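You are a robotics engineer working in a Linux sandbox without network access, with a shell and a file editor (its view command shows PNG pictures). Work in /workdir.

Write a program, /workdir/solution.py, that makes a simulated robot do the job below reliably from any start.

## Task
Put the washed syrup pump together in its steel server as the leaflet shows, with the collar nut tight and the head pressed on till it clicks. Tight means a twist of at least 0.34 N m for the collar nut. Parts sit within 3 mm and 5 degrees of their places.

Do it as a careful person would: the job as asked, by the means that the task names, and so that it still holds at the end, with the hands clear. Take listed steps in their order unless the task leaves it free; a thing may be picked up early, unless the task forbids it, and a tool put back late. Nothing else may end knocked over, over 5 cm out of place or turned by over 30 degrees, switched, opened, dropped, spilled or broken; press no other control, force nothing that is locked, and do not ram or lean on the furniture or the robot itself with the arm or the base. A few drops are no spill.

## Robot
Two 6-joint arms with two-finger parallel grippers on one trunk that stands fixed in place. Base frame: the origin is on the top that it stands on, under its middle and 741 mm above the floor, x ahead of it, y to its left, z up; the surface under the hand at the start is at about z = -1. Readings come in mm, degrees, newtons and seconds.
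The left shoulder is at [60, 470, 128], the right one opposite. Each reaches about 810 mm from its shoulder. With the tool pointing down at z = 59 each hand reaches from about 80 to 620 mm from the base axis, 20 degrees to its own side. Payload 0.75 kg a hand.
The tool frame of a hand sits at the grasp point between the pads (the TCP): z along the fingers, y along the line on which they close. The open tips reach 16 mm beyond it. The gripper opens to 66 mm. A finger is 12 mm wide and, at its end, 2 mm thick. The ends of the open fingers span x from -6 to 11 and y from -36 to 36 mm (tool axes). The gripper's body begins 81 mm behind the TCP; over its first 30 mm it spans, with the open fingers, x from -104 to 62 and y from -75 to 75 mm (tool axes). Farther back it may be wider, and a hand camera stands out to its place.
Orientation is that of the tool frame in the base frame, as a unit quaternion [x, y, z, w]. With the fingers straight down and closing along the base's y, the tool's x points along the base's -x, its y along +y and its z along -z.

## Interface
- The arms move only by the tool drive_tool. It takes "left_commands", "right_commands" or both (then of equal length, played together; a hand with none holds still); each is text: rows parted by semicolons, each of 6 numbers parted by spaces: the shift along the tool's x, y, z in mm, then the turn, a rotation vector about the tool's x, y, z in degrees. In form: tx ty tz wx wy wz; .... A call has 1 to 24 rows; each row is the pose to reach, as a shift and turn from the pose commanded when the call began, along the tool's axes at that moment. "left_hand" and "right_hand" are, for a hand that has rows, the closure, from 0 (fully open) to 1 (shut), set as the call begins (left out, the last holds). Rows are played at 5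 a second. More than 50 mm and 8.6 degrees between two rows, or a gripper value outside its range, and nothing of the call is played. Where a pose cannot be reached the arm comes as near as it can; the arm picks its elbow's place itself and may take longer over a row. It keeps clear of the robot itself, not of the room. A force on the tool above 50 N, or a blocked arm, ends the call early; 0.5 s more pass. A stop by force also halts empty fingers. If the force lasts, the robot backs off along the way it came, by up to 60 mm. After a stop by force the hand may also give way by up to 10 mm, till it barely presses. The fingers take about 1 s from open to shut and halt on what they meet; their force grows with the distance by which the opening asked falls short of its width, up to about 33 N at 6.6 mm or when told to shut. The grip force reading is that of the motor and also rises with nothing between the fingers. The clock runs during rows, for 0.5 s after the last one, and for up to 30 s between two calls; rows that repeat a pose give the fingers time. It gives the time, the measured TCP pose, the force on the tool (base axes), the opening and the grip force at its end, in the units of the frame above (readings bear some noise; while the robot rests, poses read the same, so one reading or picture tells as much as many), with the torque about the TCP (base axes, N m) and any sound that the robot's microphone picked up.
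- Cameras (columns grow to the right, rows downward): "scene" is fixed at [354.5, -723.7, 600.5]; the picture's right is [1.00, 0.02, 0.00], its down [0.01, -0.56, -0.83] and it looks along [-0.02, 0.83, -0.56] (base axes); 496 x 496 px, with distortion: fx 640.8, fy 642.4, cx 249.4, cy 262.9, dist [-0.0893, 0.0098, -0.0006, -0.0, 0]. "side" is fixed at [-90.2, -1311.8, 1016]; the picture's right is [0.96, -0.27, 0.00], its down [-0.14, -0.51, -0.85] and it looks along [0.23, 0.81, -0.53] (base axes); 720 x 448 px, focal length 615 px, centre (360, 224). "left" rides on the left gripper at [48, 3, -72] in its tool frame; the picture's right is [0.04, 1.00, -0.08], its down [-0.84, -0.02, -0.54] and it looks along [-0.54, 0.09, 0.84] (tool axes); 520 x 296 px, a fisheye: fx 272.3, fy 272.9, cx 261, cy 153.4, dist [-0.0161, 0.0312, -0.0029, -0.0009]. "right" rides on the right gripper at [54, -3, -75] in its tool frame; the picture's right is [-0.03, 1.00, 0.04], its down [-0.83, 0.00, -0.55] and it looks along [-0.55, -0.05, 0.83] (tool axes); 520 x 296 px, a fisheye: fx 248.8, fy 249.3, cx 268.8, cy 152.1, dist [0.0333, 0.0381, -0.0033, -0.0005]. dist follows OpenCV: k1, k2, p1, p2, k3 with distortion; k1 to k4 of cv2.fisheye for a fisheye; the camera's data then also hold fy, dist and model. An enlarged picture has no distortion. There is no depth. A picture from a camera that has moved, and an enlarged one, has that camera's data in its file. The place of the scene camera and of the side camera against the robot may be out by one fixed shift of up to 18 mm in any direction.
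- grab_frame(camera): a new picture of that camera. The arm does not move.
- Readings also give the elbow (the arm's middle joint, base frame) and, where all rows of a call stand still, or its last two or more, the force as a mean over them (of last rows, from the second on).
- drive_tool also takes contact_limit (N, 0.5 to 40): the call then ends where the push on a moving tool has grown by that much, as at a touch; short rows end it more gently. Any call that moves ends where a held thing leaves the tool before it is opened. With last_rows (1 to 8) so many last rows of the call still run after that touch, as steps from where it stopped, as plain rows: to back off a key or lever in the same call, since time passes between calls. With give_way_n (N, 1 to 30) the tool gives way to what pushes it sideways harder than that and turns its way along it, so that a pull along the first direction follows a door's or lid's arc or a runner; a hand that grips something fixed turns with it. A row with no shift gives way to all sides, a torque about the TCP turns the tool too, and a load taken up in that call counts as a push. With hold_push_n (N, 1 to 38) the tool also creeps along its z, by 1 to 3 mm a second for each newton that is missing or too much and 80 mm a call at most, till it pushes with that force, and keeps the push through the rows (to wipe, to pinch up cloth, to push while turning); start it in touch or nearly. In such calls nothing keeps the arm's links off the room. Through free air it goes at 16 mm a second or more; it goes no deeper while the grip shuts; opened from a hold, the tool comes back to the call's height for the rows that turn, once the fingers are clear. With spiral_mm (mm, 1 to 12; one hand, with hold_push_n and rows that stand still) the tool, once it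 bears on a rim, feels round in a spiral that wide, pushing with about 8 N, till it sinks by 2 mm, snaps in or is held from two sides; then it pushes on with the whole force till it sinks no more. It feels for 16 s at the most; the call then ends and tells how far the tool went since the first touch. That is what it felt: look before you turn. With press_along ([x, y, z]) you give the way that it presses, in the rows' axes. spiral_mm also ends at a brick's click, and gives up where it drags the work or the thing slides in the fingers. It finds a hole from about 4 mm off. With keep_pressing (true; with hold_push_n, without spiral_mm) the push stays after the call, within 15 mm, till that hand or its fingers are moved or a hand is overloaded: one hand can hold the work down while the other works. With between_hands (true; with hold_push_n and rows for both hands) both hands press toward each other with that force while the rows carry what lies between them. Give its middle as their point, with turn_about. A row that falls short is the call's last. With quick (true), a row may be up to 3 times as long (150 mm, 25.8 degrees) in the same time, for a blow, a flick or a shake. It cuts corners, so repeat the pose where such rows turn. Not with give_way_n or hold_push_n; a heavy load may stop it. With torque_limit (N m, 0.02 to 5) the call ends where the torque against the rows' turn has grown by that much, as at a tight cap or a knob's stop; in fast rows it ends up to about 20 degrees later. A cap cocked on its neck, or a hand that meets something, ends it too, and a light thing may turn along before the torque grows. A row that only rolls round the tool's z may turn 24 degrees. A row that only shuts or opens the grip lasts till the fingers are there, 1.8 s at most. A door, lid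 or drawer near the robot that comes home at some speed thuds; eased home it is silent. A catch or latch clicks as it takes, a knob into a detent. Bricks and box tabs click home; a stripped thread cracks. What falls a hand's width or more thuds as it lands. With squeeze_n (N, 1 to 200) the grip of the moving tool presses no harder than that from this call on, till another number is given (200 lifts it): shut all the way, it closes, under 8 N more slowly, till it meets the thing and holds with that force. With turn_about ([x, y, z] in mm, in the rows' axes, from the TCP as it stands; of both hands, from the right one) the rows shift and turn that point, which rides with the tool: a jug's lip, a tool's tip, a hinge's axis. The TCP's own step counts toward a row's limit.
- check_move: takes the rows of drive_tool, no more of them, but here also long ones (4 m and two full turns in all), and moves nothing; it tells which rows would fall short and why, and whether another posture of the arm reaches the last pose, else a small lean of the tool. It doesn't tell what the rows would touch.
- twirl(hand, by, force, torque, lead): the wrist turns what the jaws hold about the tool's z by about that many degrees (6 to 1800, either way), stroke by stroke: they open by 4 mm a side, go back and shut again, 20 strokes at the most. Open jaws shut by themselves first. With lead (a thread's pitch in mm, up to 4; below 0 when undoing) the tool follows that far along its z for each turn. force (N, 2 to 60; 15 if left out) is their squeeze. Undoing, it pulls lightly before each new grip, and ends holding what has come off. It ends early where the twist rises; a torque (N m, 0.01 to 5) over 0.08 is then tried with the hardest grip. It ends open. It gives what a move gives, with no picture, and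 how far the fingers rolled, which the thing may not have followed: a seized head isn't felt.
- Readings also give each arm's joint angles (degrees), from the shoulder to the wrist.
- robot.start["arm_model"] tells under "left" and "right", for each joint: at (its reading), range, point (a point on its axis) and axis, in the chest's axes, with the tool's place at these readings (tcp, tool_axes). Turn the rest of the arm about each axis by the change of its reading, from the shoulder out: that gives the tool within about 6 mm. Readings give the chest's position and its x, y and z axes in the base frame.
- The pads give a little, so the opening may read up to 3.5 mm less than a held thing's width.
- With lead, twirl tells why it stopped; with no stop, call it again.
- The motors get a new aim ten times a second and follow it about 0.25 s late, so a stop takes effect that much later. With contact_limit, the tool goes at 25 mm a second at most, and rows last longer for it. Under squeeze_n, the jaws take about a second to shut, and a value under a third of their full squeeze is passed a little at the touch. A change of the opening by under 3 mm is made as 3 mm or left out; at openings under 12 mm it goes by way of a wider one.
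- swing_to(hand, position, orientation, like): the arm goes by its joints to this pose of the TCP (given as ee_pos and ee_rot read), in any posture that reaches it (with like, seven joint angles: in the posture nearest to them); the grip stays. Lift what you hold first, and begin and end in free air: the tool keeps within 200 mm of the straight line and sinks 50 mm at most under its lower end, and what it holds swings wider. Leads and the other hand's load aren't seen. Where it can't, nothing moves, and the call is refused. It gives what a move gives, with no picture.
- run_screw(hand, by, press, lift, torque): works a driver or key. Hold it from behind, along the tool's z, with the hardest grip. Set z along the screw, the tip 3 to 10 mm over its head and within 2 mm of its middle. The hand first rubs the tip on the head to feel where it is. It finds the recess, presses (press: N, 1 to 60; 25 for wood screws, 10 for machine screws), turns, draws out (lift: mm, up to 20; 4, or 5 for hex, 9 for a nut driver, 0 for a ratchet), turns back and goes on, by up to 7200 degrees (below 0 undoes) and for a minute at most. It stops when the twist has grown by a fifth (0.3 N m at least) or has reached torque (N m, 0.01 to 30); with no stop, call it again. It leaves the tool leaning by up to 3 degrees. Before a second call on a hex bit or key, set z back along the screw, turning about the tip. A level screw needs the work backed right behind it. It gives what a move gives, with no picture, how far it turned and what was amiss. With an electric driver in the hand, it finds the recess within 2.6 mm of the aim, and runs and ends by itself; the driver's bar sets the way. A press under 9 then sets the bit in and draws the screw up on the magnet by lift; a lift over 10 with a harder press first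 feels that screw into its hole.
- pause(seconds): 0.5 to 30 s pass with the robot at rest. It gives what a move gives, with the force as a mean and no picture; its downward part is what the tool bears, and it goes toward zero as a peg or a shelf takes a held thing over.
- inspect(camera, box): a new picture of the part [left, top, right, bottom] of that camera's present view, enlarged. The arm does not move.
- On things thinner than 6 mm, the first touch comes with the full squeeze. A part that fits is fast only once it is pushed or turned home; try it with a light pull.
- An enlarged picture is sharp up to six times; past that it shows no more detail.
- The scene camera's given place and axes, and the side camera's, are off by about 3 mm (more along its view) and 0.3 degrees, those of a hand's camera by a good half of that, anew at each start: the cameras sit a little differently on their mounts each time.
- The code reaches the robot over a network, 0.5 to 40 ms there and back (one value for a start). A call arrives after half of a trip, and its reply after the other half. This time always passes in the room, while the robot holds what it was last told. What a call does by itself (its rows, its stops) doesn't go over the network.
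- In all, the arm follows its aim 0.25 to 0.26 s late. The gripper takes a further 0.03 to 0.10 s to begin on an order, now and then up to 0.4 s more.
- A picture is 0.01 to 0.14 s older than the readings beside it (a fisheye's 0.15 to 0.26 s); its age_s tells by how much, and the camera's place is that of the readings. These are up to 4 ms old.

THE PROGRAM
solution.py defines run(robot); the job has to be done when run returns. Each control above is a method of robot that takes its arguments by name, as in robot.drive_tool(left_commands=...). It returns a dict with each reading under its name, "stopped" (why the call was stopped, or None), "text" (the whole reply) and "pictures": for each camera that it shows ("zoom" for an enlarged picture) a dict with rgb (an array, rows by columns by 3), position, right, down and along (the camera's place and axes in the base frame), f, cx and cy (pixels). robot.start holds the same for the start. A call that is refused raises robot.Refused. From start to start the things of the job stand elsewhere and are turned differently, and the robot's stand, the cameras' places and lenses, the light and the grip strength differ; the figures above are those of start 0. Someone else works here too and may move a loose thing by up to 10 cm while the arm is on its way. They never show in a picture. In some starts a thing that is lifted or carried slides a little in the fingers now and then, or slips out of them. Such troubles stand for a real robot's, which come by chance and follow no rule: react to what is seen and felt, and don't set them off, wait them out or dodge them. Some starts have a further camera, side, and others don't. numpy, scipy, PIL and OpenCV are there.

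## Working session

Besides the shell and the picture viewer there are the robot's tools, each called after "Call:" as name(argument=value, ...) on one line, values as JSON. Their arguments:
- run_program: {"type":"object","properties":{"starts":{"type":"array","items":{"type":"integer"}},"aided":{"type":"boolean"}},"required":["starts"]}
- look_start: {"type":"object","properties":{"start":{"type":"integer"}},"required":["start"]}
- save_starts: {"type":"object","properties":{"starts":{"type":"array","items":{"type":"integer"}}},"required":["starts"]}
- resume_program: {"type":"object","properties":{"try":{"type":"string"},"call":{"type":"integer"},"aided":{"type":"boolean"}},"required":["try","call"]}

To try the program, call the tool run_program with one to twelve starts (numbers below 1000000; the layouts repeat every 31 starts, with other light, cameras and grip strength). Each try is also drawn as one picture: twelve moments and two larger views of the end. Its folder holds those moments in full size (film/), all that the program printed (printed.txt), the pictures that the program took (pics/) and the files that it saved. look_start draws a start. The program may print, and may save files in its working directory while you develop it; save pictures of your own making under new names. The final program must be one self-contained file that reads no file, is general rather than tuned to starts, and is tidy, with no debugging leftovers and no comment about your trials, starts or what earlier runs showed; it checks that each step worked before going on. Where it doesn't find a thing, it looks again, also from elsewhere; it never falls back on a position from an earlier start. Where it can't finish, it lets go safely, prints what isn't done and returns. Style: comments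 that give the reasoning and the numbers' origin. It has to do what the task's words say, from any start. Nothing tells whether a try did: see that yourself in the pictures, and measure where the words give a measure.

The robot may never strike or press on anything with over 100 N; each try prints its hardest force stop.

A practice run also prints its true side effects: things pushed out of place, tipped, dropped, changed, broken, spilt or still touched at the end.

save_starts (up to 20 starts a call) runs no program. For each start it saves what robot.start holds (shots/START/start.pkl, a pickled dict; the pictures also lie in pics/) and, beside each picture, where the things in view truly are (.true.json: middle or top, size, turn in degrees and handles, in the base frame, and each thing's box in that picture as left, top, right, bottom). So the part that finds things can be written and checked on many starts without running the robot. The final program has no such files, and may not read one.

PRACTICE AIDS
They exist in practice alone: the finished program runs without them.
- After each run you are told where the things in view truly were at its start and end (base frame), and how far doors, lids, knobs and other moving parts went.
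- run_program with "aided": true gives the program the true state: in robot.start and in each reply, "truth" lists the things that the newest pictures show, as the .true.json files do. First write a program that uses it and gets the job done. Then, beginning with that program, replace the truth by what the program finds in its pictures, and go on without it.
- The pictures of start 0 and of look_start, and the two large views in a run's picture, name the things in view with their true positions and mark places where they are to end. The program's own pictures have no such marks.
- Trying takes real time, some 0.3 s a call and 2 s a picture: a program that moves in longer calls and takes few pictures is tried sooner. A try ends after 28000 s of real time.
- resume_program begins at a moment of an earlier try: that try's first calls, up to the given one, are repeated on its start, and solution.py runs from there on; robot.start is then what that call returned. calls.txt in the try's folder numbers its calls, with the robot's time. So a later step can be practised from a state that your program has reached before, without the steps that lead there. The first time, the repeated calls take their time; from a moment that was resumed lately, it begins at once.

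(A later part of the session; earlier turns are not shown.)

```bash
cd /workdir; sed -n 380,730p src/p7_job.py
```

```text
    def left_in_seat(self, name):
        """Put a part on the map where it stays when let go: the plunger and the head stick, the others drop."""
        scene, seat = self.scene, SEATS[name]
        held = inverse(scene.pose(seat.parent)) @ scene.pose(name)
        height = held[2, 3] / scene.scale
        height = max(seat.rest, height) if name in STICKING else min(seat.rest, height + 1)
        scene.put(name, seat.parent, frame(rot_z(heading(held[:, 0])), height * UP), [0.5, 0.5, 2, 1.2, 1.2, 2])
        scene.shaken()

    def press_plunger(self, arm):
        """Its seal drags with up to 28 N all the way down; the spring then stops it short."""
        goal = self.aim("plunger", self.plan.release_place("plunger"), arm.yaw)
        arm.press(shifted(goal, 6 * UP), 36)
        arm.press(goal, np.clip(arm.push + 9, 18, 38))
        arm.relax()
        self.eyes.doubt_grip("plunger")
        self.eyes.look(arm.hand, "plunger")

    def release_pose(self, name, arm):
        """The fingertips stay above the mouth. If they opened in the cylinder's bore, they would lift it out."""
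        pose = self.aim(name, self.plan.release_place(name), arm.yaw)
        too_deep = self.plan.entry_place(name, 1.5)[2] - lowest_tip(pose, arm.opening)
        return shifted(pose, max(0, too_deep) * (name in FAINT_PARTS) * UP)

    def seat(self, name, arm):
        arm.heard.clear()
        if not self.entered(name):
            self.enter(name, arm)
        if name == "head":
            self.press_head(arm)
        elif name == "plunger":
            self.press_plunger(arm)
        elif arm.press(self.release_pose(name, arm), SEATS[name].force):
            arm.relax()
        elif name == "lid":   # it is pushed past its seat, so something has to be felt there
            raise Lost("server")
        if not self.holds(arm, name):
            raise Trouble(f"the {name} slipped out")
        self.left_in_seat(name)
        arm.grip(20 if name == "inlet ball" else self.plan.opening_for(name))   # less than the bore just below
        if name == "nut":
            self.hand_nut_over()
            self.tighten(self.arm)
        self.rise(self.arm, self.pump_top())

    def measure(self, name):
        """Look for a part in its seat, from a better place if need be. Tells whether it shows there."""
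        if name in FAINT_PARTS:
            self.look_from(self.plan.entry_place(name), overhead=True)
            self.scene.loosen(name, [1, 1, 0, 0, 0, 0])
            fits = self.eyes.look(self.arm.hand, name, SEATS[name].mouth)
            self.check_server(fits)
            return bool(fits[name])
        self.eyes.see_all(self.eyes.view(self.arm.hand).picture)
        sure = name != "nut" and self.eyes.look(self.arm.hand, name)[name].sure   # the nut may have turned the server
        if name in STICKING and not sure:
            self.scene.loosen(name, [0, 0, 15, 0, 0, 0])
        if name == "head" or not sure:   # the spout is judged against the server's sides, so they have to show
            self.overview()
        return sure or bool(self.eyes.look(self.arm.hand, name)[name])

    def check_seat(self, name):
        scene, seat, expected, hand = self.scene, SEATS[name], self.scene.relative(name), self.arm.hand
        if not self.measure(name) and not self.find(name):
            # It was let go in its seat, so glare or a dark bore may hide it.
            print(f"The {name} shows neither in its seat nor on the table; it is taken to be in.")
            scene.put(name, seat.parent, expected, [1, 1, 1, 0, 0, 0])
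        if name in STICKING and scene.parent[name] == seat.parent and self.stands_proud(name):
            self.press_on_top(name, self.use(hand))
            self.measure(name)
        if name in scene.PLAY and self.seated(name):
            scene.pin(name, self.NUT_HOME if name == "nut" else seat.rest)

    def stands_proud(self, name):
        """Whether a part in the server is not all the way down. One that is shows within 1.5 mm."""
        if name == "head":
            return name not in self.fastened or self.scene.pose(name)[2, 3] > self.plan.head_place()[2] + 2.3
        return self.scene.relative(name)[2, 3] > SEATS[name].rest + 2.3

    def seated(self, name):
        """Whether a part sits in its place. The head shows the plunger's play most, so it decides on that."""
        scene = self.scene
        if scene.parent.get(name) != SEATS[name].parent or name == "nut" and name not in self.fastened:
            return False
        if name in FAINT_PARTS:
            return True
        pose = scene.pose(name)
        if name == "head":
            askew = wrap(heading(pose[:, 0]) - heading(scene.pose("server")[:, 0]), 90)
            true = norm((pose[:3, 3] - self.plan.head_place())[:2]) < 2 and np.hypot(tilt_of(pose), askew) < 3
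        else:
            true = norm(scene.relative(name)[:2, 3]) < 3 and tilt_of(pose) < (2.5 if name == "lid" else 5)
        return true and not self.stands_proud(name) and scene.relative(name)[2, 3] > SEATS[name].rest - 12

    # ----- the nut -----

    def hand_nut_over(self):
        """Leave the nut to the other hand if that can turn it with much less lean."""
        cost = self.plan.stroke(self.arm.hand)[0]
        better = [hand for hand in HANDS if self.plan.stroke(hand)[0] < cost - 15]
        ways = better and [way for _, hand, *way in self.plan.grips("nut", tight=False) if hand in better]
        if ways:
            self.rise(self.arm, self.pump_top())
            self.close_on("nut", self.use(better[0]), *ways[0])

    def swing(self, arm, by, step, sink=(0, 0)):
        """Joint readings that turn the tool about the neck's axis, while it sinks from and to."""
        axis, start = frame(position=self.scene.points("lid", 30 * UP)), arm.pose
        turns = np.linspace((0, sink[0]), (by, sink[1]), int(abs(by) / step) + 2)[1:]
        return [self.scene.joints_at(arm.hand, axis @ frame(rot_z(angle), -depth * UP) @ inverse(axis) @ start)
                for angle, depth in turns]

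    def swing_open(self, arm, stroke, angle):
        """Let the nut go and swing to this angle from the stroke's middle. That way is clear only at its lean."""
        lean, middle, half = stroke
        arm.relax()
        arm.grip(FULL_OPENING)
        if abs(arm.lean - lean) > 4:
            yaw = middle + np.clip(wrap(arm.yaw - middle), -half, half)
            arm.glide(self.plan.tool_on("nut", pointing_down(yaw, lean)))
        arm.follow(self.swing(arm, np.clip(angle, -half, half) - wrap(arm.yaw - middle), 8))

    def regrip_nut(self, arm, stroke, angle):
        lean, middle, _ = stroke
        self.swing_open(arm, stroke, angle)
        self.scene.shaken()
        self.scene.loosen("nut", [0.1, 0.1, 1, 0.2, 0.2, 0])
        self.check_server(self.eyes.look(arm.hand, "nut", margin=40))
        arm.settle(self.plan.tool_on("nut", pointing_down(middle + angle, lean)),
                   (PAD_X, 0, GRASPS["nut"].depth), np.array([0.8, 0.8, 1.5, 1, 1, 5]))
        arm.grip(0)

    def nut_nearly_home(self):
        return self.scene.relative("nut")[2, 3] < self.NUT_HOME + 2.8

    def run_down(self, arm, by, easy):
        """Turn the nut on by one stroke. Tells whether the twist rose over those read while it ran easily.

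        On a slippery table the server would turn along at a twist too small to feel, so near the
        thread's end the hand bears down a little.
        """
        dip = 3.0 * self.nut_nearly_home()
        path = self.swing(arm, -by, 4, (dip, dip + 0.3 + self.PITCH * by / 360))
        for first in range(0, len(path), 8):
            stopped = arm.follow(path[first:first + 8], free=False, rest=2, torque_limit=0.2)
            if stopped or arm.twist > np.median(easy) + 0.14:
                self.scene.loosen("server", [1, 1, 0, 0, 0, 10])
                return True
            easy.append(arm.twist)
        return False

    def approach_lid(self, arm):
        """Go to where the way to the lid's corner begins, and tell that way. A look may show the server turned."""
        for _ in range(2):
            if way := self.plan.steadying(arm.hand):
                arm.grip(0)
                self.travel(arm, way[0])
                self.eyes.see_all(self.eyes.view(arm.hand).picture)
        return way

    @contextlib.contextmanager
    def steadied(self):
        """While this lasts, the idle hand holds the lid down if it can, so that the server does not turn along."""
        arm, way = self.idle_arm, None
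        with self.plan.minding(TurningHand(self.arm.pose)):
            try:
                with contextlib.suppress(NoWay):
                    way = self.approach_lid(arm)
                if way:
                    arm.glide(way[-3], step=25)
                    self.eyes.see_all(self.eyes.view(arm.hand).picture)
                    arm.glide(way[-2], step=12)
                    arm.glide(shifted(way[-1], 3 * UP), step=6, free=False)
                    arm.press(shifted(way[-1], -10 * UP), 13)
                yield
            finally:
                if way:
                    arm.relax()
                    arm.glide(shifted(arm.pose, 15 * UP), step=8, free=False)
                    arm.glide(way[0], step=20)
                self.park(arm)

    def twisting_angle(self, stroke):
        """From where in the stroke to twist the nut home, so that the idle hand has room."""
        lean, middle, half = stroke
        for angle in np.clip((20, -10, 50), 20 - half, half):
            with self.plan.minding(TurningHand(self.plan.tool_on("nut", pointing_down(middle + angle, lean)))):
                if self.plan.steadying(self.idle_arm.hand):
                    break
        return angle

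    def twist_home(self, arm, wanted):
        """Wind up the soft wrist step by step. Tells whether the mean of three readings got to that twist.

        Pressing down keeps the server from turning along, so the push grows from step to step.
        """
        top, twists = arm.pose[2, 3], [0, 0, 0]
        arm.press(shifted(arm.pose, -4 * UP), 10)
        axis = arm.command @ inverse(arm.pose) @ frame(position=self.scene.points("lid", 30 * UP))
        while len(twists) < 28 and np.mean(twists[-3:]) < wanted:
            if top - arm.pose[2, 3] > 7 or len(twists) > 9 and max(twists) < 0.18:
                break   # the pads have slid down, or the nut still runs freely
            push, by = np.clip(3 * len(twists), 13, 29), -1.5 * (twists[-1] < wanted + 0.02)
            sink = np.clip((push - arm.push) / 4, -1, 2.5)
            arm.play([axis @ frame(rot_z(by), -sink * UP) @ inverse(axis) @ arm.command] * 3)
            twists.append(arm.twist)
        arm.relax()
        self.scene.loosen("server", [1, 1, 0, 0, 0, len(twists) / 1.5])
        return np.mean(twists[-3:]) >= wanted

    def tighten(self, arm):
        """Run the nut down its thread of about three turns, and twist it tight.

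        The reading holds the wrist's friction too, about 0.1 N m, and 0.08 more is kept as a margin.
        Where the server turns along before that, the margin comes down step by step.
        """
        came, easy, wanted, turned = arm.pose, [0.1], self.TIGHT + 0.18, 0
        while "nut" not in self.fastened and turned < 7 * 360:
            stroke = _, middle, half = self.plan.stroke(arm.hand)[1:]
            if not half:
                raise NoWay("no room to turn the nut")
            turned += 2 * half
            self.regrip_nut(arm, stroke, half)
            if self.run_down(arm, 2 * half, easy):   # the joints' friction can end a stroke too
                self.regrip_nut(arm, stroke, self.twisting_angle(stroke))
                if self.nut_nearly_home():
                    with self.steadied():
                        if self.twist_home(arm, wanted):
                            self.fastened.add("nut")
                    wanted = max(wanted - 0.02, self.TIGHT + np.median(easy) + 0.03)
        self.swing_open(arm, stroke, wrap(yaw_of(came) - middle))
        arm.glide(frame(came[:3, :3], arm.pose[:3, 3] + 5 * UP))

    # ----- the head -----

    def clicked(self, arm):
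        if any("snap" in sound or "click" in sound for sound in arm.heard):
            self.fastened.add("head")
        return "head" in self.fastened

    def press_head(self, arm):
        """Push the held head on till it clicks, then centre it, since the plunger has play."""
        goal = self.aim("head", self.plan.head_place() - 5 * UP, arm.yaw)
        if not self.clicked(arm):
            arm.press(goal, 33, lambda: self.clicked(arm))
            arm.relax()
        self.check_grip(arm, "head")
        self.eyes.see_all(self.eyes.view(arm.hand).picture)
        if self.clicked(arm):
            place = np.r_[self.plan.head_place()[:2], self.scene.pose("head")[2, 3] - 0.5]
            arm.glide(self.aim("head", place, arm.yaw), free=False)

    def press_on_top(self, name, arm):
        """Where the pads slide before a part is home, press it with the fingertips.

        They stand 13 mm apart, so that they bear on the hollow plunger's rim.
        """
        scene, outward = self.scene, heading(self.scene.pose(name)[:3, 3] - SHOULDER[arm.hand])

        def touch(lean, above):
            axes = pointing_down(outward, lean)
            return frame(axes, scene.points(name, (shape_of(name).height + above) * UP) - axes @ (PAD_X, 0, TIP_Z))

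        lean = min(self.plan.LEANS, key=lambda lean: self.plan.strain(arm.hand, [touch(lean, 25)]) + lean / 20)
        arm.grip(13)
        self.travel(arm, touch(lean, 25))
        self.behold(arm, name)
        arm.glide(touch(lean, 6), step=10)
        arm.settle(touch(lean, 4), (PAD_X, 0, TIP_Z), np.array([1, 1, 2, 3, 3, 5.0]))
        way, awaited = scene.relative(name)[2, 3] - SEATS[name].rest, name == "head" and not self.clicked(arm)
        arm.press(touch(lean, -way - 8), 36, lambda: awaited and self.clicked(arm))
        arm.relax()
        if name == "head":
            self.clicked(arm)
        scene.put(name, SEATS[name].parent, shifted(scene.relative(name), -way * UP), [0.5, 0.5, 3, 1.2, 1.2, 2])
        scene.shaken()
        self.rise(arm, touch(lean, 0)[2, 3])
        arm.grip(FULL_OPENING)

    # ----- the whole -----

    def recover(self, trouble):
        """Get the hand clear after a trouble, and bring the map up to date."""
        scene, arm = self.scene, self.arm
        arm.relax()
        arm.play([arm.command] * 4)   # time for the fingers to shut, if the part has left them
        name = scene.held_by(arm.hand)
        if name and self.entered(name) and (name in STICKING or not self.holds(arm, name)):
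            self.left_in_seat(name)   # a pull on what sticks would lift the pump out
        elif name and not self.holds(arm, name):
            scene.forget(name)
        if not scene.held_by(arm.hand):
            arm.grip(min(FULL_OPENING, arm.opening + 18 * (not isinstance(trouble, Bump))))
        self.rise(arm, scene.table, 50)
        lost = trouble.name if isinstance(trouble, Lost) else "server" if isinstance(trouble, Bump) else None
        if lost in scene.stack("server")[1:]:
            self.need("server")
            self.check_seat(lost)
        elif lost and scene.parent.get(lost) not in HANDS:
            self.need(lost)

    def install(self, name):
        if not self.seated(name):
            self.fetch(name)
            self.seat(name, self.arm)
        self.check_seat(name)
        if not self.seated(name):
            raise Trouble(f"the {name} does not sit right")

    def persist(self, step, *arguments):
        """Do a step, and after a trouble again from where things stand then."""
        trouble = None
        for _ in range(self.ATTEMPTS):
            try:
                if trouble:
                    self.recover(trouble)
                return step(*arguments)
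            except Trouble as new:
                trouble = new
        raise GiveUp(trouble)

    def leave(self):
        """Stand what is still in the hand on the table, unless it is in its seat, and park."""
        self.arm.relax()
        name, arm = self.carried(), self.arm
        if name and not self.entered(name):
            self.set_down(name, arm)
        else:
            self.scene.forget(name)
            arm.grip(min(FULL_OPENING, arm.opening + 18))
            self.rise(arm, self.scene.table, 60)
        self.park(arm)


def run(robot):
    job, todo = Job(robot), list(PARTS[1:])
    try:
        job.persist(job.survey)
        while todo:
            job.persist(job.install, todo[0])
            todo.pop(0)
    except Exception as trouble:   # whatever ends the job, the hand still has to let go
        print(f"Not done: {', '.join(todo)} ({trouble}).")
    try:
        job.leave()
    except (Trouble, robot.Refused) as trouble:
        print(f"The hand is not parked ({trouble}).")
```

```bash
cd /workdir; cat src/p6_find.py
```

```text
# ---------------------------------------------------------------------------------------------
# Looking: finding the parts, and what else stands on the table
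# ---------------------------------------------------------------------------------------------

# Each shape's colour, and points of it that show that colour however it is turned.
LOOKS = {
    "server": ("dark", circle(30, 97, 8)), "closed": ("plain", circle(45, 100, 12)),
    "lid": ("plain", circle(45, 10, 12)), "cylinder": ("plain", np.linspace(10 * UP, 95 * UP, 8)),
    "ball": ("busy", circle(3, 6.35, 6)), "spring": ("busy", np.vstack([circle(8, 12, 5), circle(8, 32, 5)])),
    "plunger": ("plain", np.linspace(5 * UP, 95 * UP, 8)), "nut": ("dark", circle(19, 22, 8)),
    "ring": ("red", circle(11, 12, 8)), "head": ("orange", circle(14, 28, 8)),
}
# Plain parts come first: they correct the camera's place, and their pixels need no other explanation.
PLAIN_PARTS = ("server", "head", "ring", "nut", "lid", "cylinder", "plunger")
FAINT_PARTS = ("spring", "inlet ball", "outlet ball")


class View:
    """A picture with its pixels sorted by colour.

    Colours count against the green table's own, which takes out the camera's cast. Where that tone
    is not known yet, it is taken from points that mostly show bare table.
    """

    def __init__(self, scene, picture, bare, table_tone=None):
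        self.scene, self.picture = scene, picture
        blurred = cv2.GaussianBlur(picture.rgb.astype(np.float32), (0, 0), 1.0)
        red, green, blue = np.log(blurred + 4).transpose(2, 0, 1)
        tones = np.dstack([red - green, blue - green, green])
        self.table_tone = self.commonest_green(tones, bare) if table_tone is None else table_tone
        redder, bluer, lighter = (tones - self.table_tone).transpose(2, 0, 1)
        # Grey and white things are about 0.12 redder than the table. Mirrors show by contrast alone.
        contrast = cv2.morphologyEx(green, cv2.MORPH_GRADIENT, np.ones((3, 3)))
        self.table = ((abs(redder) < 0.055) & (abs(bluer) < 0.08) & (lighter > -0.7) & (contrast < 0.09)
                      & (blurred.min(axis=2) < 240))
        plain = ~self.table & (abs(redder - 0.1) < 0.22) & (abs(bluer - 0.05) < 0.3)
        self.colours = {"plain": plain, "dark": plain & (lighter < -0.2), "grey": plain & (bluer < 0.25),
                        "busy": plain & (contrast > 0.06), "red": (redder > 0.35) & (bluer > -0.3),
                        "orange": (redder > 0.18) & (bluer < -0.1)}

    def commonest_green(self, tones, points):
        pixels = self.pixels(points[~self.scene.hidden(self.picture, points)])
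        tones = self.picture.lookup(tones, pixels[self.picture.holds(pixels)])
        if not len(tones):
            return np.full(3, np.inf)   # so nothing counts as table
        return np.median(tones[tones[:, 0] <= np.percentile(tones[:, 0], 60)], axis=0)

    def pixels(self, points):
        return self.picture.project(apply(inverse(self.scene.eye(self.picture)), points))

    def shows(self, mask, points):
        pixels = self.pixels(points)
        return self.picture.holds(pixels, 1) & self.picture.lookup(mask, pixels)

    def likely_spots(self, name, mask, body, around):
        """Free spots on the table at which these points of a part's body would show in the mask."""
        scene, shape = self.scene, shape_of(name)
        spots = table_grid((50, -640), (700, 640), np.clip(shape.radius / 8, 1.5, 4), scene.table).reshape(-1, 3)
        spots = spots[self.shows(mask, spots + body[0]) | self.shows(mask, spots + body[len(body) // 2])]
        spots = spots[self.shows(mask, spots[:, None] + body).mean(axis=1) > 0.6]
        for other, parent in scene.parent.items():
            if parent == "table" and other != name:
                apart = norm(spots - scene.pose(other)[:3, 3], axis=1)
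                spots = spots[apart > 0.9 * (shape.girth + shape_of(other).girth)]
        # A part printed on a leaflet has no table round it.
        spots = spots[self.shows(self.table, spots[:, None] + around).mean(axis=1) > 0.15]
        return spots[~scene.hidden(self.picture, spots + body.mean(axis=0), scene.stack(name))]

    def outline_scores(self, shape, spots, pose):
        """For a part in this pose at each of some nearby spots, how much of its outline lies on edges."""
        scale, eye, middle = self.scene.scale, self.scene.eye(self.picture), spots.mean(axis=0)
        points, tangents, _ = shape.edges(apply(inverse(pose), eye[:3, 3] - middle) / scale)
        every = slice(None, None, len(points) // 60 + 1)
        points, tangents = apply(pose, scale * points[every]), tangents[every] @ pose[:3, :3].T
        normals = self.picture.normals(apply(inverse(eye), middle + points), tangents @ eye[:3, :3])
        pixels = self.picture.project(apply(inverse(eye), spots[:, None] + points))
        return (self.picture.holds(pixels)
                * np.exp(-0.5 * (self.picture.edge_distance(pixels, normals) / 1.5) ** 2)).mean(axis=1)

    def best_poses(self, shape, candidates):
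        """The four likeliest (score, pose) from candidates: a pose, its spots and how well their colours suit."""
        found, best = [], []
        for pose, spots, merit in candidates:
            tiles = np.floor(spots[:, :2] / 60) @ (1, 100)   # within a tile the same edges show
            for tile in np.unique(tiles):
                near = spots[tiles == tile]
                scores = 0.4 * merit[tiles == tile] + 0.6 * self.outline_scores(shape, near, pose)
                found += [(scores[k], shifted(pose, near[k])) for k in np.argsort(-scores)[:40] if scores[k] > 0.55]
        for score, pose in sorted(found, key=lambda pair: -pair[0]):
            if len(best) < 4 and all(norm((pose - other)[:3, 3]) > 2 * shape.girth for _, other in best):
                best.append((score, pose))
        return best

    def merit(self, mask, spots, body, around):
        """For a part at each spot, how much of its body shows in the mask, and how much round it is table."""
        return (self.shows(mask, spots[:, None] + body).mean(axis=1)
                + self.shows(self.table, spots[:, None] + around).mean(axis=1)) / 2

    def standing(self, name):
        """Where a part seems to stand."""
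        kind = "closed" if len(self.scene.stack(name)) > 1 else name.split()[-1]
        shape, mask, body = SHAPES[kind], self.colours[LOOKS[kind][0]], self.scene.scale * LOOKS[kind][1]
        around = circle(shape.girth + 8, 0, 16)
        spots = self.likely_spots(name, mask, body, around)
        merit = self.merit(mask, spots, body, around)
        yaws = range(0, shape.period, 5) if shape.period and name in PLAIN_PARTS else [0]
        return self.best_poses(shape, [(frame(rot_z(yaw)), spots, merit) for yaw in yaws])

    def lying(self, name, clutter):
        """Where a part seems to lie on its side. The bulk of the other things is left out, since some look like it."""
        shape, mask, rest = SHAPES[name], self.colours[LOOKS[name][0]], toppled(name, self.scene.scale)
        beside = [(0, side * (shape.girth + 6), z) for side in (1, -1) for z in np.linspace(0, shape.height, 6)]
        middle = circle(shape.girth / 2, TOPPLED[name][1], 8)
        spots = self.likely_spots(name, mask, middle, circle(shape.height / 2 + 8, 0, 16))
        spots, candidates = spots[clutter.distance(spots) > -10], []
        for yaw in range(0, 360, 6):
            pose = frame(rot_z(yaw)) @ rest
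            merit = self.merit(mask, spots, apply(pose, LOOKS[name][1]), apply(pose, beside))
            candidates.append((pose, spots[merit > 0.68], merit[merit > 0.68]))
        return self.best_poses(shape, candidates)


def widened(cells, steps):
    """A mask grown by that many cells, or shrunk if they are below zero."""
    if steps < 0:
        return ~widened(~cells, -steps)
    return cv2.distanceTransform(np.uint8(~cells), cv2.DIST_L2, 5) <= steps


class Relief:
    """The height of all that stands on the table besides the pump's parts."""

    CELL, LOW, HIGH = 5.0, (0, -760), (860, 760)
    SMALL, TALL = 110, 295   # no other thing, and no leaflet, is higher
    SLANT = 17.0             # a leaflet's face leans back by this much

    def __init__(self, scene, views):
        self.grid = grid = table_grid(self.LOW, self.HIGH, self.CELL, scene.table)
        bare = np.any([view.shows(view.table, grid) for view in views], axis=0)
        covered, grey = np.zeros_like(bare), np.zeros(bare.shape)
        for view in views:
            explained = widened(scene.hidden(view.picture, grid.reshape(-1, 3)).reshape(bare.shape), 2.5)
            covered |= view.shows(~view.table, grid) & ~explained & ~bare
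            # Glare makes a coloured thing grey in a view or two, so the views vote.
            mask = view.colours["grey"]
            grey += ~explained * (1.0 * view.shows(mask, grid) - view.shows(~mask, grid))
        covered &= widened(widened(covered, -1), 1.5)   # specks are deep shadow
        # A thing is no higher than the lowest line of sight that passes over it to the table.
        levels = np.arange(self.CELL, self.SMALL + 1, self.CELL)
        columns = grid[covered][:, None] + levels[:, None] * UP
        clear = np.any([view.shows(view.table, columns) for view in views], axis=0)
        clear[:, -1] = True
        self.heights = np.zeros(bare.shape)
        self.heights[covered] = levels[clear.argmax(axis=1)]
        # Only a leaflet covers a grey or white patch 130 mm wide. Its corners lie 19 cells from that core.
        core = widened(widened(widened((grey > 0) & ~bare, 4), -4) & ~bare, -13) & (grid[..., 0] > 350)
        self.raise_leaflets(widened(core, 22) & widened(widened(~bare, -1.5), 2.5) & ~bare, bare)
        self.clear(scene)

    def raise_leaflets(self, cells, bare):
        """They stand upright all round, but slant back from a straight side of over 300 mm."""
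        points, border = self.grid[cells], self.grid[cells & np.roll(bare, 1, axis=0)]
        heights = np.full(len(points), float(self.TALL))
        for _ in range(4):   # two leaflets, and the table's far edge on either side
            sides = []
            for yaw in np.arange(-70, 70, 0.5):
                depths = border @ rot_z(yaw)[:, 0]
                on_line = abs(depths[:, None] - depths) < self.CELL
                sides += [(row.sum(), yaw, row) for row in on_line[np.argsort(on_line.sum(axis=1))[-1:]]]
            if not sides:
                break
            _, yaw, on_line = max(sides, key=lambda side: side[0])
            side, local = border[on_line] @ rot_z(yaw), points @ rot_z(yaw)
            border = border[~on_line]
            if len(np.unique(side[:, 1] // 10)) > 30:
                depths = local[:, 0] - side[:, 0].mean() + self.CELL
                behind = (depths > -self.CELL) & (abs(local[:, 1, None] - side[:, 1]).min(axis=1) < 30)
                heights[behind] = np.clip(depths[behind] / np.tan(np.radians(self.SLANT)), 10, heights[behind])
        self.heights[cells] = heights

    def clear(self, scene):
        """Leave out the parts that are known by now, and work out the distances."""
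        for name, parent in scene.parent.items():
            if parent == "table":
                local = apply(inverse(scene.pose(name)), self.grid.reshape(-1, 3)) / scene.scale
                gaps = np.min([shape_of(name).distance(local + z * UP) for z in (8, 20)], axis=0)
                self.heights[gaps.reshape(self.heights.shape) < 9] = 0
        solid = self.heights[..., None] > np.arange(0, self.TALL + 70, self.CELL)
        self.field = self.CELL * np.where(solid, 0.5 - distance_transform_edt(solid),
                                          distance_transform_edt(~solid) - 0.5).astype(np.float32)

    def distance(self, points):
        return map_coordinates(self.field, ((points - self.grid[0, 0]) / self.CELL).T, order=1, mode="nearest")


class Eyes:
    """Takes the pictures and feeds them to the filter."""

    def __init__(self, robot, scene):
        self.robot, self.scene, self.table_tones = robot, scene, {}
        self.doubtful = []   # sightings that call for a closer look: (share of the outline, place)
        self.lenses = {camera: Picture(camera, data) for camera, data in robot.start["pictures"].items()}
        for hand in HANDS:
            scene.see(self.lenses[hand], hand)   # the fingers tell how the camera sits on its bracket

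    def view(self, camera):
        data = self.robot.grab_frame(camera=camera)["pictures"][camera]
        middle = table_grid((100, -400), (450, 400), 8, self.scene.table).reshape(-1, 3)
        view = View(self.scene, Picture(camera, data, self.scene.q.get(camera)), middle, self.table_tones.get(camera))
        self.table_tones[camera] = view.table_tone
        return view

    def zoom(self, camera, points, margin=8):
        """An enlarged picture that holds these points, or None if the camera does not see them."""
        lens = self.lenses[camera]
        pixels = lens.project(apply(inverse(self.scene.eye(lens)), points))
        pixels = pixels[lens.holds(pixels, -25)]
        if not len(pixels):
            return None
        middle = (pixels.min(axis=0) + pixels.max(axis=0)) / 2
        half = max(np.ptp(pixels, axis=0).max() / 2 + margin, lens.size[0] / 12)   # sharp up to six times
        low, high = np.maximum(middle - half, 0), np.minimum(middle + half, lens.size)
        reply = self.robot.inspect(camera=camera, box=[int(v) for v in (*low, *high)])
        return Picture(camera, reply["pictures"]["zoom"])

    def skin(self, *names):
        return np.vstack([self.scene.points(name, shape_of(name).skin) for name in names])

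    def top_seen(self, hand, pose, name):
        """How many edge samples of a part's top the hand's camera would see from a pose."""
        scene, lens, now = self.scene, self.lenses[hand], self.scene.q[hand]
        scene.q[hand] = scene.joints_at(hand, pose)
        points = apply(scene.eye(lens), scene.samples(lens, name, scene.state)[1])
        scene.q[hand] = now
        return np.sum(points[:, 2] > self.skin(name)[:, 2].max() - 5)

    def doubt_grip(self, name, times=1.0):
        """A held part may slide between the pads and turn about their axis."""
        middle = pinched(name, self.scene.relative(name))
        self.scene.loosen(name, times * np.array([1.0, 0.1, 1.0, 0.7, 2.0, 1.0]), middle)

    def insist(self, picture, name):
        """Fit a part. If it is not quite where expected, allow for a knock or a slide."""
        scene, before = self.scene, self.scene.snapshot()
        fit = scene.see(picture, name)
        if fit.sure or fit.samples < 50:
            return fit
        first = scene.snapshot()
        scene.revert(before)
        if scene.parent[name] in HANDS:
            self.doubt_grip(name, 4)
        elif scene.parent[name] == "table":
            scene.loosen(name, [6, 6, 0, 0, 0, 10])
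        else:
            scene.loosen(name, [1, 1, 5, 2, 2, 5])
            scene.shaken(4)
        scene.doubt_arm(picture.camera, 3)
        second = scene.see(picture, name)
        if second.sure:
            return second
        scene.revert(first)
        return fit

    def see_all(self, picture, named=()):
        """Fit the named parts and the plain ones that show as well, those with most edges first."""
        scene = self.scene
        counts = {name: len(scene.samples(picture, name, scene.state)[1])
                  for name in scene.parent if name in PLAIN_PARTS or name in named}
        return {name: self.insist(picture, name) if name in named else scene.see(picture, name, surprise=3.5)
                for name in sorted(counts, key=lambda name: (name in FAINT_PARTS, -counts[name]))
                if counts[name] >= 40 or name in named}

    def look(self, camera, *names, points=None, margin=10):
        """Fit parts in an enlarged picture of them, or of these points."""
        picture = self.zoom(camera, self.skin(*names) if points is None else points, margin)
        return dict.fromkeys(names, Fit()) if picture is None else self.see_all(picture, names)

    def server_stays(self, fits):
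        """Whether these fits leave the server where the map has it. All the parts in it have a say."""
        fits = [fits[name] for name in self.scene.stack("server") if name in fits and name in PLAIN_PARTS]
        samples = sum(fit.samples for fit in fits)
        return samples < 60 or sum(fit.share * fit.samples for fit in fits) > 0.42 * samples

    def stands_in(self, view, enlarged, name):
        """Whether a part surely shows in an enlarged piece of a view. Of the server, the parts in it count too."""
        scene, place = self.scene, self.scene.pose(name)[:3, 3]
        fit = scene.see(enlarged, name)
        if fit:
            self.doubtful.append((fit.share, place))
        if name in PLAIN_PARTS:
            return fit.sure or any(scene.see(enlarged, part).sure
                                   for part in scene.stack(name)[1:] if part in PLAIN_PARTS)
        # A bolt's head looks like a ball, but has no table close round it. The enlarged picture has its own cast.
        near = table_grid(place[:2] - 60, place[:2] + 60, 3, scene.table).reshape(-1, 3)
        close = View(scene, enlarged, near[view.shows(view.table, near)])
        around = scene.points(name, circle(shape_of(name).girth + 4, 6))
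        return fit.sure and close.shows(close.table, around).mean() > 0.2

    def confirm(self, view, name, pose, anew):
        """Check a sighting in an enlarged picture, and keep it if it holds."""
        scene, picture, before = self.scene, view.picture, self.scene.snapshot()
        middle = scene.scale * shape_of(name).height / 2 * UP
        pixel = view.pixels(apply(pose, middle))
        twins = [other for other, parent in scene.parent.items()
                 if other != name and parent == "table" and shape_of(other) is shape_of(name)]
        if any(scene.sighted(picture, twin, pixel).surprise < 3 for twin in twins):
            return False
        if anew:
            if name == "server" and name in scene.parent:   # keep its sides as they were counted
                turned = heading(scene.pose(name)[:, 0]) - heading(pose[:, 0])
                pose = pose @ frame(rot_z(turned - wrap(turned, 90)))
            propped = 3.0 * (tilt_of(pose) > 60)   # a toppled part may lie with one end on something low
            doubt = [150, 150, propped, propped, propped, 5 if name in PLAIN_PARTS else 12]
            scene.put(name, "table", shifted(pose, -scene.table * UP), doubt, middle)
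        guess = scene.sighted(picture, name, pixel)
        if guess.surprise < 4:
            scene.state, scene.spread = guess.state, guess.spread
            enlarged = self.zoom(picture.camera, self.skin(name))
            if enlarged is not None and self.stands_in(view, enlarged, name):
                return True
        scene.revert(before)
        return False

    def search(self, view, missing):
        """Look for the missing parts, and strike those found off the list. The others correct the map."""
        scene = self.scene
        for name in (*PLAIN_PARTS, *FAINT_PARTS):
            if name in missing:
                if any(self.confirm(view, name, pose, True) for _, pose in view.standing(name)):
                    missing.remove(name)
            elif name in PLAIN_PARTS and scene.parent.get(name) == "table":
                if not view.picture.holds(scene.middle_in(view.picture, name)[0]):
                    continue
                if scene.doubt_in(view.picture, name) < 4:
                    scene.see(view.picture, name)
                else:
                    any(self.confirm(view, name, pose, False) for _, pose in view.standing(name))
```

```bash
cd /workdir; cat src/p4_arms.py; cat devtail.py; cat e16.py; cat full.py; cat build.py
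```

```text
# ---------------------------------------------------------------------------------------------
# Driving the soft arms
# ---------------------------------------------------------------------------------------------

def between(start, end, shift, angle):
    """Even poses on the straight way from start (left out) to end, with steps no larger than these."""
    step = step_between(start, end)
    count = max(1, int(np.ceil(max(norm(step[:3]) / shift, norm(step[3:]) / angle))))
    return [nudged(start, step * k / count) for k in range(1, count + 1)]


class Arm:
    """One arm. Its joints stick, so each is commanded ahead of its goal by what it takes to slide."""

    # From commanded less read angles: half the width of each joint's dead band, and the scatter
    # of where it comes to rest after sliding on, or back.
    BAND = np.array([0.08, 0.75, 0.3, 0.12, 0.2, 0.18])
    SCATTER_ON = np.array([0.08, 0.12, 0.14, 0.14, 0.15, 0.18])
    SCATTER_BACK = np.array([0.11, 0.28, 0.2, 0.17, 0.2, 0.24])

    def __init__(self, robot, scene, hand):
        self.robot, self.scene, self.hand = robot, scene, hand
        self.band, self.way = self.BAND, np.zeros(6)
        self.reply, self.heard = robot.start, []
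        self.command = self.neutral()

    @property
    def q(self):
        return self.scene.q[self.hand]

    @property
    def pose(self):
        return self.scene.tool(self.hand)

    @property
    def opening(self):
        return self.scene.opening[self.hand]

    @property
    def yaw(self):
        return yaw_of(self.pose)

    @property
    def lean(self):
        return lean_and_twist(inverse(self.pose))[0]

    @property
    def push(self):
        """The downward push of the tool. Friction adds about 3 N to it on the way down."""
        return self.reply[self.hand + "_force"][2]

    @property
    def twist(self):
        """The torque against a clockwise turn, seen from above."""
        return self.reply[self.hand + "_moment"][2]

    def lead(self, q, way):
        """Command less reading of joints that slide that way. Shoulder and elbow also sag."""
        load = np.sin(np.radians(q[1] + UPPER_ARM_SKEW))
        return np.array([0, -0.75 - load, -0.4, 0, 0, 0]) + way * (self.band + np.array([0, 0.4 * load, 0, 0, 0, 0]))

    def neutral(self):
        """The command that holds the arm where it is, with each joint in the middle of its dead band."""
        return forward(self.hand, self.q + self.lead(self.q, 0))

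    def note(self, reply):
        self.reply = reply
        self.heard.append(str(reply.get("heard")))
        for hand in HANDS:
            self.scene.opening[hand] = reply[hand + "_opening"]
            self.scene.moved(hand, joints_for(hand, read_pose(reply, hand)))

    def play(self, commands, **options):
        """Drive through these commanded poses. Tells why it was stopped, if it was."""
        commands = [row for pair in itertools.pairwise([self.command, *commands]) for row in between(*pair, 48, 8.2)]
        for first in range(0, len(commands), 24):   # a call takes 24 rows, each up to 50 mm and 8.6 degrees
            back = inverse(self.command)
            rows = [np.r_[(back @ pose)[:3, 3], turn_of(back @ pose)] for pose in commands[first:first + 24]]
            text = "; ".join(" ".join(f"{value:.3f}" for value in row) for row in rows)
            self.note(self.robot.drive_tool(**{self.hand + "_commands": text}, **options))
            self.command = commands[first + len(rows) - 1]
            if self.reply["stopped"]:
                self.command = self.neutral()
                break
        return self.reply["stopped"]

    def paced(self, path):
        """More rows where the shoulder lifts a long lever. If it lagged behind the elbow, the tool would dive."""
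        weight = weight_of(self.scene.held_by(self.hand))
        for last, q in itertools.pairwise([self.q, *path]):
            most = max(0.8, 2 * (10.4 - shoulder_load(last, weight)))
            yield from np.linspace(last, q, int(max(0, last[1] - q[1]) / most) + 2)[1:]

    def follow(self, path, free=True, rest=3, **options):
        """Go through these joint readings, one a row. In free air, learn the friction from it.

        Some rows of rest follow, since the arm trails by 0.25 s and a picture is as old again.
        """
        way, lead = self.way, joints_for(self.hand, self.command) - self.q
        commands, last, driven = [], self.q, np.zeros(6, bool)
        for q in self.paced(path):
            slides = abs(q - last) > 0.02
            way = np.where(slides, np.sign(q - last), way)
            lead = np.where(slides, self.lead(q, way), lead)
            last, driven = np.where(slides, q, last), driven | slides
            commands.append(forward(self.hand, last + lead))
        stopped = self.play(commands + commands[-1:] * rest, **options)
        # In free air, friction makes the readings show up to 15 N and 0.3 N m.
        felt = max(norm(self.reply[self.hand + "_force"]) / 15, norm(self.reply[self.hand + "_moment"]) / 0.35)
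        if free and (stopped or felt > 1.5):
            raise Bump(stopped or f"the {self.hand} hand met something")
        if free and felt < 1:
            # Rows count from the last command, which the robot never tells. So about half of a miss
            # corrects its estimate, and a little the dead band of the joints that turned back.
            miss = driven * np.clip(last - self.q, -1.5, 1.5)
            widen = 0.15 * miss * way * (way * self.way < 0)
            self.command, self.band = forward(self.hand, last + lead - 0.55 * miss + widen * way), self.band + widen
        self.way = way
        return stopped

    def glide(self, goal, step=35, **options):
        """Move the tool straight to a true pose."""
        return self.follow([self.scene.joints_at(self.hand, pose) for pose in between(self.pose, goal, step, 7)],
                           **options)

    def grip(self, opening, force=200):
        """Open or shut the fingers. They take a second, and up to 0.5 s to begin."""
        closure = float(np.clip(1 - opening / FULL_OPENING, 0, 1))
        self.play([self.command] * 5, squeeze_n=force, **{self.hand + "_hand": closure})

    def press(self, goal, force, until=lambda: False):
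        """Feel down to the goal in small steps. Tells whether that force stopped it on the way."""
        whole, firm = step_between(goal, self.pose), 0
        for _ in range(70):
            lack, left = force - self.push, self.pose[2, 3] - goal[2, 3]
            # Friction can fake a light push in one reading, but not one near the robot's 50 N stop.
            firm = 2 if self.push > 39 else firm + 1 if lack < 0 else 0
            if firm == 2 or left < 0.7 or until():
                break
            # The soft arm veers and tips under load, so half of that is taken back each time.
            # It also yields to side forces, or it would wind up against a bore that guides it.
            step = 0.5 * step_between(self.pose, nudged(goal, whole * min(1, left / whole[2])))
            step[:2] += 0.1 * np.array(self.reply[self.hand + "_force"][:2])
            step[2] = -np.clip(min(lack / 2, left), 1, 5 if left > 20 else 3.5)
            if self.play([nudged(self.command, step)] * 2):
                raise Trouble(self.reply["stopped"])
        return firm == 2

    def relax(self):
        """Stay in place, without pressing."""
        self.play([self.neutral()] * 2)
        self.way = np.zeros(6)

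    def best_step(self, goal, point, slack):
        """Joint readings that bring a point of the tool nearest to where it is at the goal.

        Slack holds the errors in shift and turn that weigh the same. A joint that moves adds its
        scatter and one that rests adds none, so only those move that are worth it.
        """
        at = frame(position=point)
        now = self.pose @ at
        error = step_between(now, goal @ at) / slack
        rates = np.array([step_between(now, self.scene.tool(self.hand, self.q + 0.01 * one) @ at)
                          for one in np.eye(6)]).T / 0.01 / np.c_[slack]
        steps = []
        for moving in list(itertools.product((False, True), repeat=6))[1:]:
            step = np.linalg.lstsq(rates * moving, error, rcond=None)[0] * moving
            scatter = moving * np.where(step * self.way < 0, self.SCATTER_BACK, self.SCATTER_ON)
            steps.append((norm(rates @ step - error) ** 2 + 0.5 * norm(rates * scatter) ** 2, step))
        step = min(steps, key=lambda pair: pair[0])[1]
        return self.q + step if abs(step).max() < 6 else self.scene.joints_at(self.hand, goal)   # rates hold nearby

    def miss(self, goal, point):
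        at = frame(position=point)
        return step_between(goal @ at, self.pose @ at)

    def settle(self, goal, point, slack, tries=8):
        """Inch to the goal until the point is within the slack. Tells whether it got there."""
        if self.scene.joints_at(self.hand, goal)[2] < JOINT_LOW[2] - 2:
            raise NoWay(f"the {self.hand} hand does not reach")
        for _ in range(tries):
            if norm(self.miss(goal, point) / slack) < 1:
                return True
            self.follow([self.best_step(goal, point, slack)])
        return norm(self.miss(goal, point) / slack) < 1
# ---- dev only ----
import pickle, sys, time, os
sys.path.insert(0, '/workdir')
np.set_printoptions(precision=2, suppress=True, linewidth=200)
def dlog(*a):
    with open('dev.txt','a') as f: print(*a,file=f)
class Logged:
    def __init__(s, robot):
        s.robot, s.start, s.Refused, s.n = robot, robot.start, robot.Refused, 0
        s.f = open('log.pkl', 'wb'); s.last = robot.start; s.put('start', {}, robot.start)
    def put(s, name, kw, r):
        r = dict(r)
        if r.get('pictures'):
            r['pictures'] = {k: dict(p, rgb=cv2.imencode('.png', np.asarray(p['rgb']))[1]) for k, p in r['pictures'].items()}
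        pickle.dump((name, kw, r), s.f); s.f.flush()
    def __getattr__(s, name):
        def call(**kw):
            s.n += 1
            try: r = getattr(s.robot, name)(**kw)
            except s.Refused as e:
                s.put(name, kw, {'refused': str(e)}); raise
            s.put(name, kw, r); s.last = r
            if r.get('heard') or r.get('stopped'): dlog(f'#{s.n} heard',r.get('heard'),'stopped',(r.get('stopped') or '')[:110])
            return r
        return call
NAME={'syrup server':'server','server lid':'lid','pump cylinder':'cylinder','pump spring':'spring','pump plunger':'plunger','collar nut':'nut','portion ring':'ring','pump head':'head'}
def tr(robot,name):
    k={v:k for k,v in NAME.items()}.get(name,'valve ball')
    return [(t['centre'],t['yaw'],t['tilt'],t['foot_top_z']) for t in robot.last.get('truth',[]) if t['name']==k]
def terr(robot,name,pose):
    return min([norm((np.array(c)+(rot_z(y)@[0,24,0] if name=='head' else 0)-pose[:3,3])[:2]) for c,y,_,_ in tr(robot,name)],default=999)
def overlay(scene,picture,r,n):
    im=picture.rgb.copy()
    for k in r:
        o,P,N,c=scene.samples(picture,k,scene.state if r[k] or r[k].state is None else r[k].state)
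        if not len(P): continue
        u=picture.project(P);d,f=picture.nearest_edge(u,N,2.0)
        for a,ok in zip(u,f&(abs(d)<1.3)): cv2.circle(im,tuple(int(v) for v in np.round(a*8)),7,((0,255,0) if r[k] else (255,255,0)) if ok else (255,0,255),-1,cv2.LINE_AA,3)
    cv2.imwrite(f'v{n:04d}.jpg',im[...,::-1],[1,92])
LAST={}
_see=Scene.see
def see(self,picture,name,**k):
    f=_see(self,picture,name,**k);LAST.update(fit=f,picture=picture);return f
Scene.see=see
_see_all=Eyes.see_all
def see_all(self,picture,named=()):
    r=_see_all(self,picture,named);n=self.robot.n
    dlog(f'  #{n}',picture.camera[0],' '.join(f"{k[:3]}:{100*f.share:.0f}/{f.samples}/{f.surprise:.1f}{'' if f else '!'}" for k,f in r.items() if f.samples or k in named))
    overlay(self.scene,picture,r,n);return r
Eyes.see_all=see_all
_confirm=Eyes.confirm
def confirm(self,view,name,pose,anew):
    LAST.clear();e=terr(self.robot,name,pose@frame(position=shape_of(name).height/2*UP));r=_confirm(self,view,name,pose,anew);f=LAST.get('fit',Fit())
    sc=[a for a,p in view.cache if p is pose]
    dlog(f'  #{self.robot.n} confirm',view.picture.camera,name.replace(' ','_'),int(anew),'lying'*int(tilt_of(pose)>45),f'score {sc[0]:.2f} err {e:.0f} share {f.share:.2f} n {f.samples} sur {f.surprise:.1f}',r)
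    if LAST and r: overlay(self.scene,LAST['picture'],{name:f},self.robot.n)
    return r
Eyes.confirm=confirm
_sightings=View.best_poses
def sightings(self,name,*a):
    self.cache=_sightings(self,name,*a);return self.cache
View.best_poses=sightings
class _P(pickle.Pickler):
    def persistent_id(s,o):
        if isinstance(o,Logged): return 'robot'
        if isinstance(o,type) and globals().get(o.__name__) is o and o.__module__==Job.__module__: return o.__name__
def save(job,tag):
    """checkpoint for resume_program"""
    import gzip
    with gzip.open(f'ck_{tag}.pkl','wb',1) as f: _P(f).dump(job)
    dlog('CK',tag,'call',ROBOT[0].n)
def restore(robot,path):
    import glob,gzip
    R=robot and Logged(robot)
    class U(pickle.Unpickler):
        def persistent_load(s,k): return R if k=='robot' else globals()[k]
    job=U(gzip.open(glob.glob('/workdir/runs/'+path)[0])).load()
    if R:
        for a in job.arms.values(): a.reply=robot.start
    return job
def relief_picture(job,path='relief.png'):
    r=job.plan.clutter;im=cv2.applyColorMap(np.uint8(np.sqrt(r.heights/300)*255),cv2.COLORMAP_TURBO);im=cv2.resize(im,None,fx=2.5,fy=2.5,interpolation=0)
    for n in job.scene.parent:
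        for p in (job.eyes.skin(n)-r.grid[0,0]+2.5)/2: im[int(p[0]),int(p[1])]=255
    cv2.imwrite(path,im[::-1,::-1])
def _trace(cls,name,show=lambda s,a,r:''):
    f=getattr(cls,name)
    def g(self,*a,**k):
        t=time.process_time()
        try: r=f(self,*a,**k)
        except Trouble as e: dlog(f'#{ROBOT[0].n}',name,'raised',repr(e)[:120]);raise
        dlog(f'#{ROBOT[0].n}',name,*[x for x in a if isinstance(x,str)],show(self,a,r),f'cpu{time.process_time()-t:.0f}' if time.process_time()-t>8 else '');return r
    setattr(cls,name,g)
ROBOT=[None]
_li=Logged.__init__
def li(s,robot): _li(s,robot);ROBOT[0]=s
Logged.__init__=li
def _rel(job,n):
    p=inverse(job.scene.pose('server'))@job.scene.pose(n)
    return f"z {job.scene.relative(n)[2,3]:.1f} off {p[:2,3]} tilt {tilt_of(p):.1f} yaw {wrap(heading(p[:,0]),90):.1f}"
def _off(job,n):
    d=job.scene.points(n,SEATS[n].lip*UP)-job.plan.entry_place(n,SEATS[n].lip)
    return rot_z(job.arm.yaw).T@d
_trace(Planner,'server_shift',lambda s,a,r:r)
def _way(r): return r and (r[0],round(yaw_of(r[1])),round(180-tilt_of(r[1])),round(r[2][2]))
for _n in('direct','relay'): _trace(Planner,_n,lambda s,a,r:_way(r))
_trace(Planner,'steadying',lambda s,a,r:r and (r[-1][:3,3].round(),round(yaw_of(r[-1])),round(180-tilt_of(r[-1])),s.scene.joints_at(a[0],r[-1]).round()))
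_trace(Planner,'stroke',lambda s,a,r:np.round(r))
_trace(Planner,'stand_for',lambda s,a,r:None if r is None else (r[:3,3].round(),round(yaw_of(r)),round(tilt_of(r))))
_trace(Arm,'press',lambda s,a,r:f"firm {r} miss {s.miss(a[0],(0,0,0))} F {s.reply[s.hand+'_force']}")
_trace(Job,'take',lambda s,a,r:f"open {s.arm.opening} lean/twist {np.round(s.lean_and_twist(a[0]),1)} mid {apply(s.scene.relative(a[0]),grasp_of(a[0]).height*s.scene.scale*UP)}")
_trace(Job,'check_mouth',lambda s,a,r:f"off {_off(s,a[1])} tilt {tilt_of(s.scene.pose(a[1])):.1f} lean {s.lean_and_twist(a[1])[0]:.1f} mid {apply(s.scene.relative(a[1]),grasp_of(a[1]).height*s.scene.scale*UP)}")
_trace(Job,'regrip_nut',lambda s,a,r:_rel(s,'nut')+f" server {heading(s.scene.pose('server')[:,0]):.1f} open {s.arm.opening}")
_trace(Job,'check_seat',lambda s,a,r:_rel(s,a[0])+f" seated {s.seated(a[0])} TRUE {tr(ROBOT[0],a[0])}")
_trace(Job,'twist_home',lambda s,a,r:f"M {s.arm.reply[s.arm.hand+'_moment']}")
for _n in('make_room','drag_server','set_down','find','enter','press_on_top','fetch','seat','overview'): _trace(Job,_n,lambda s,a,r:'' if r is None else r)
_trace(Job,'measure',lambda s,a,r:f'{r} '+_rel(s,a[0]))
_recover=Job.recover
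def recover(self,trouble):
    name=self.scene.held_by(self.arm.hand)
    print(f'#{ROBOT[0].n}',name,'TROUBLE',str(trouble)[:90]);dlog('TROUBLE',name,trouble);_recover(self,trouble)
Job.recover=recover
_persist=Job.persist
def persist(self,step,name=None):
    if name is None: return _persist(self,step)
    save(self,name.replace(' ',''))
    if name=='lid': relief_picture(self);print('missing',[n for n in PARTS if n not in self.scene.parent]) if len(self.scene.parent)<10 else 0
    _persist(self,step,name)
    if name=='head': print('DONE calls',ROBOT[0].n,'cpu',round(time.process_time()),_rel(self,'head'))
Job.persist=persist
def go_on(robot,path,name,last='head'):
    job=restore(robot,f"{path}/ck_{name.replace(' ','')}.pkl")
    for n in PARTS[PARTS.index(name):PARTS.index(last)+1]: job.persist(job.install,n)
    job.leave()
def run(robot): go_on(robot,'050_start285','nut','nut')
_run=run
def run(robot): _run(Logged(robot))
import glob,sys
def core(): return ''.join(open(f).read() for f in sorted(glob.glob('/workdir/src/p*.py')))
open('/workdir/core.py','w').write(core())
if len(sys.argv)>1:
    tail='' if sys.argv[1]=='final' else '\n\n'+open('/workdir/devtail.py').read()+'\n'+open(sys.argv[1]).read()
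    open('/workdir/solution.py','w').write(core()+tail)
```

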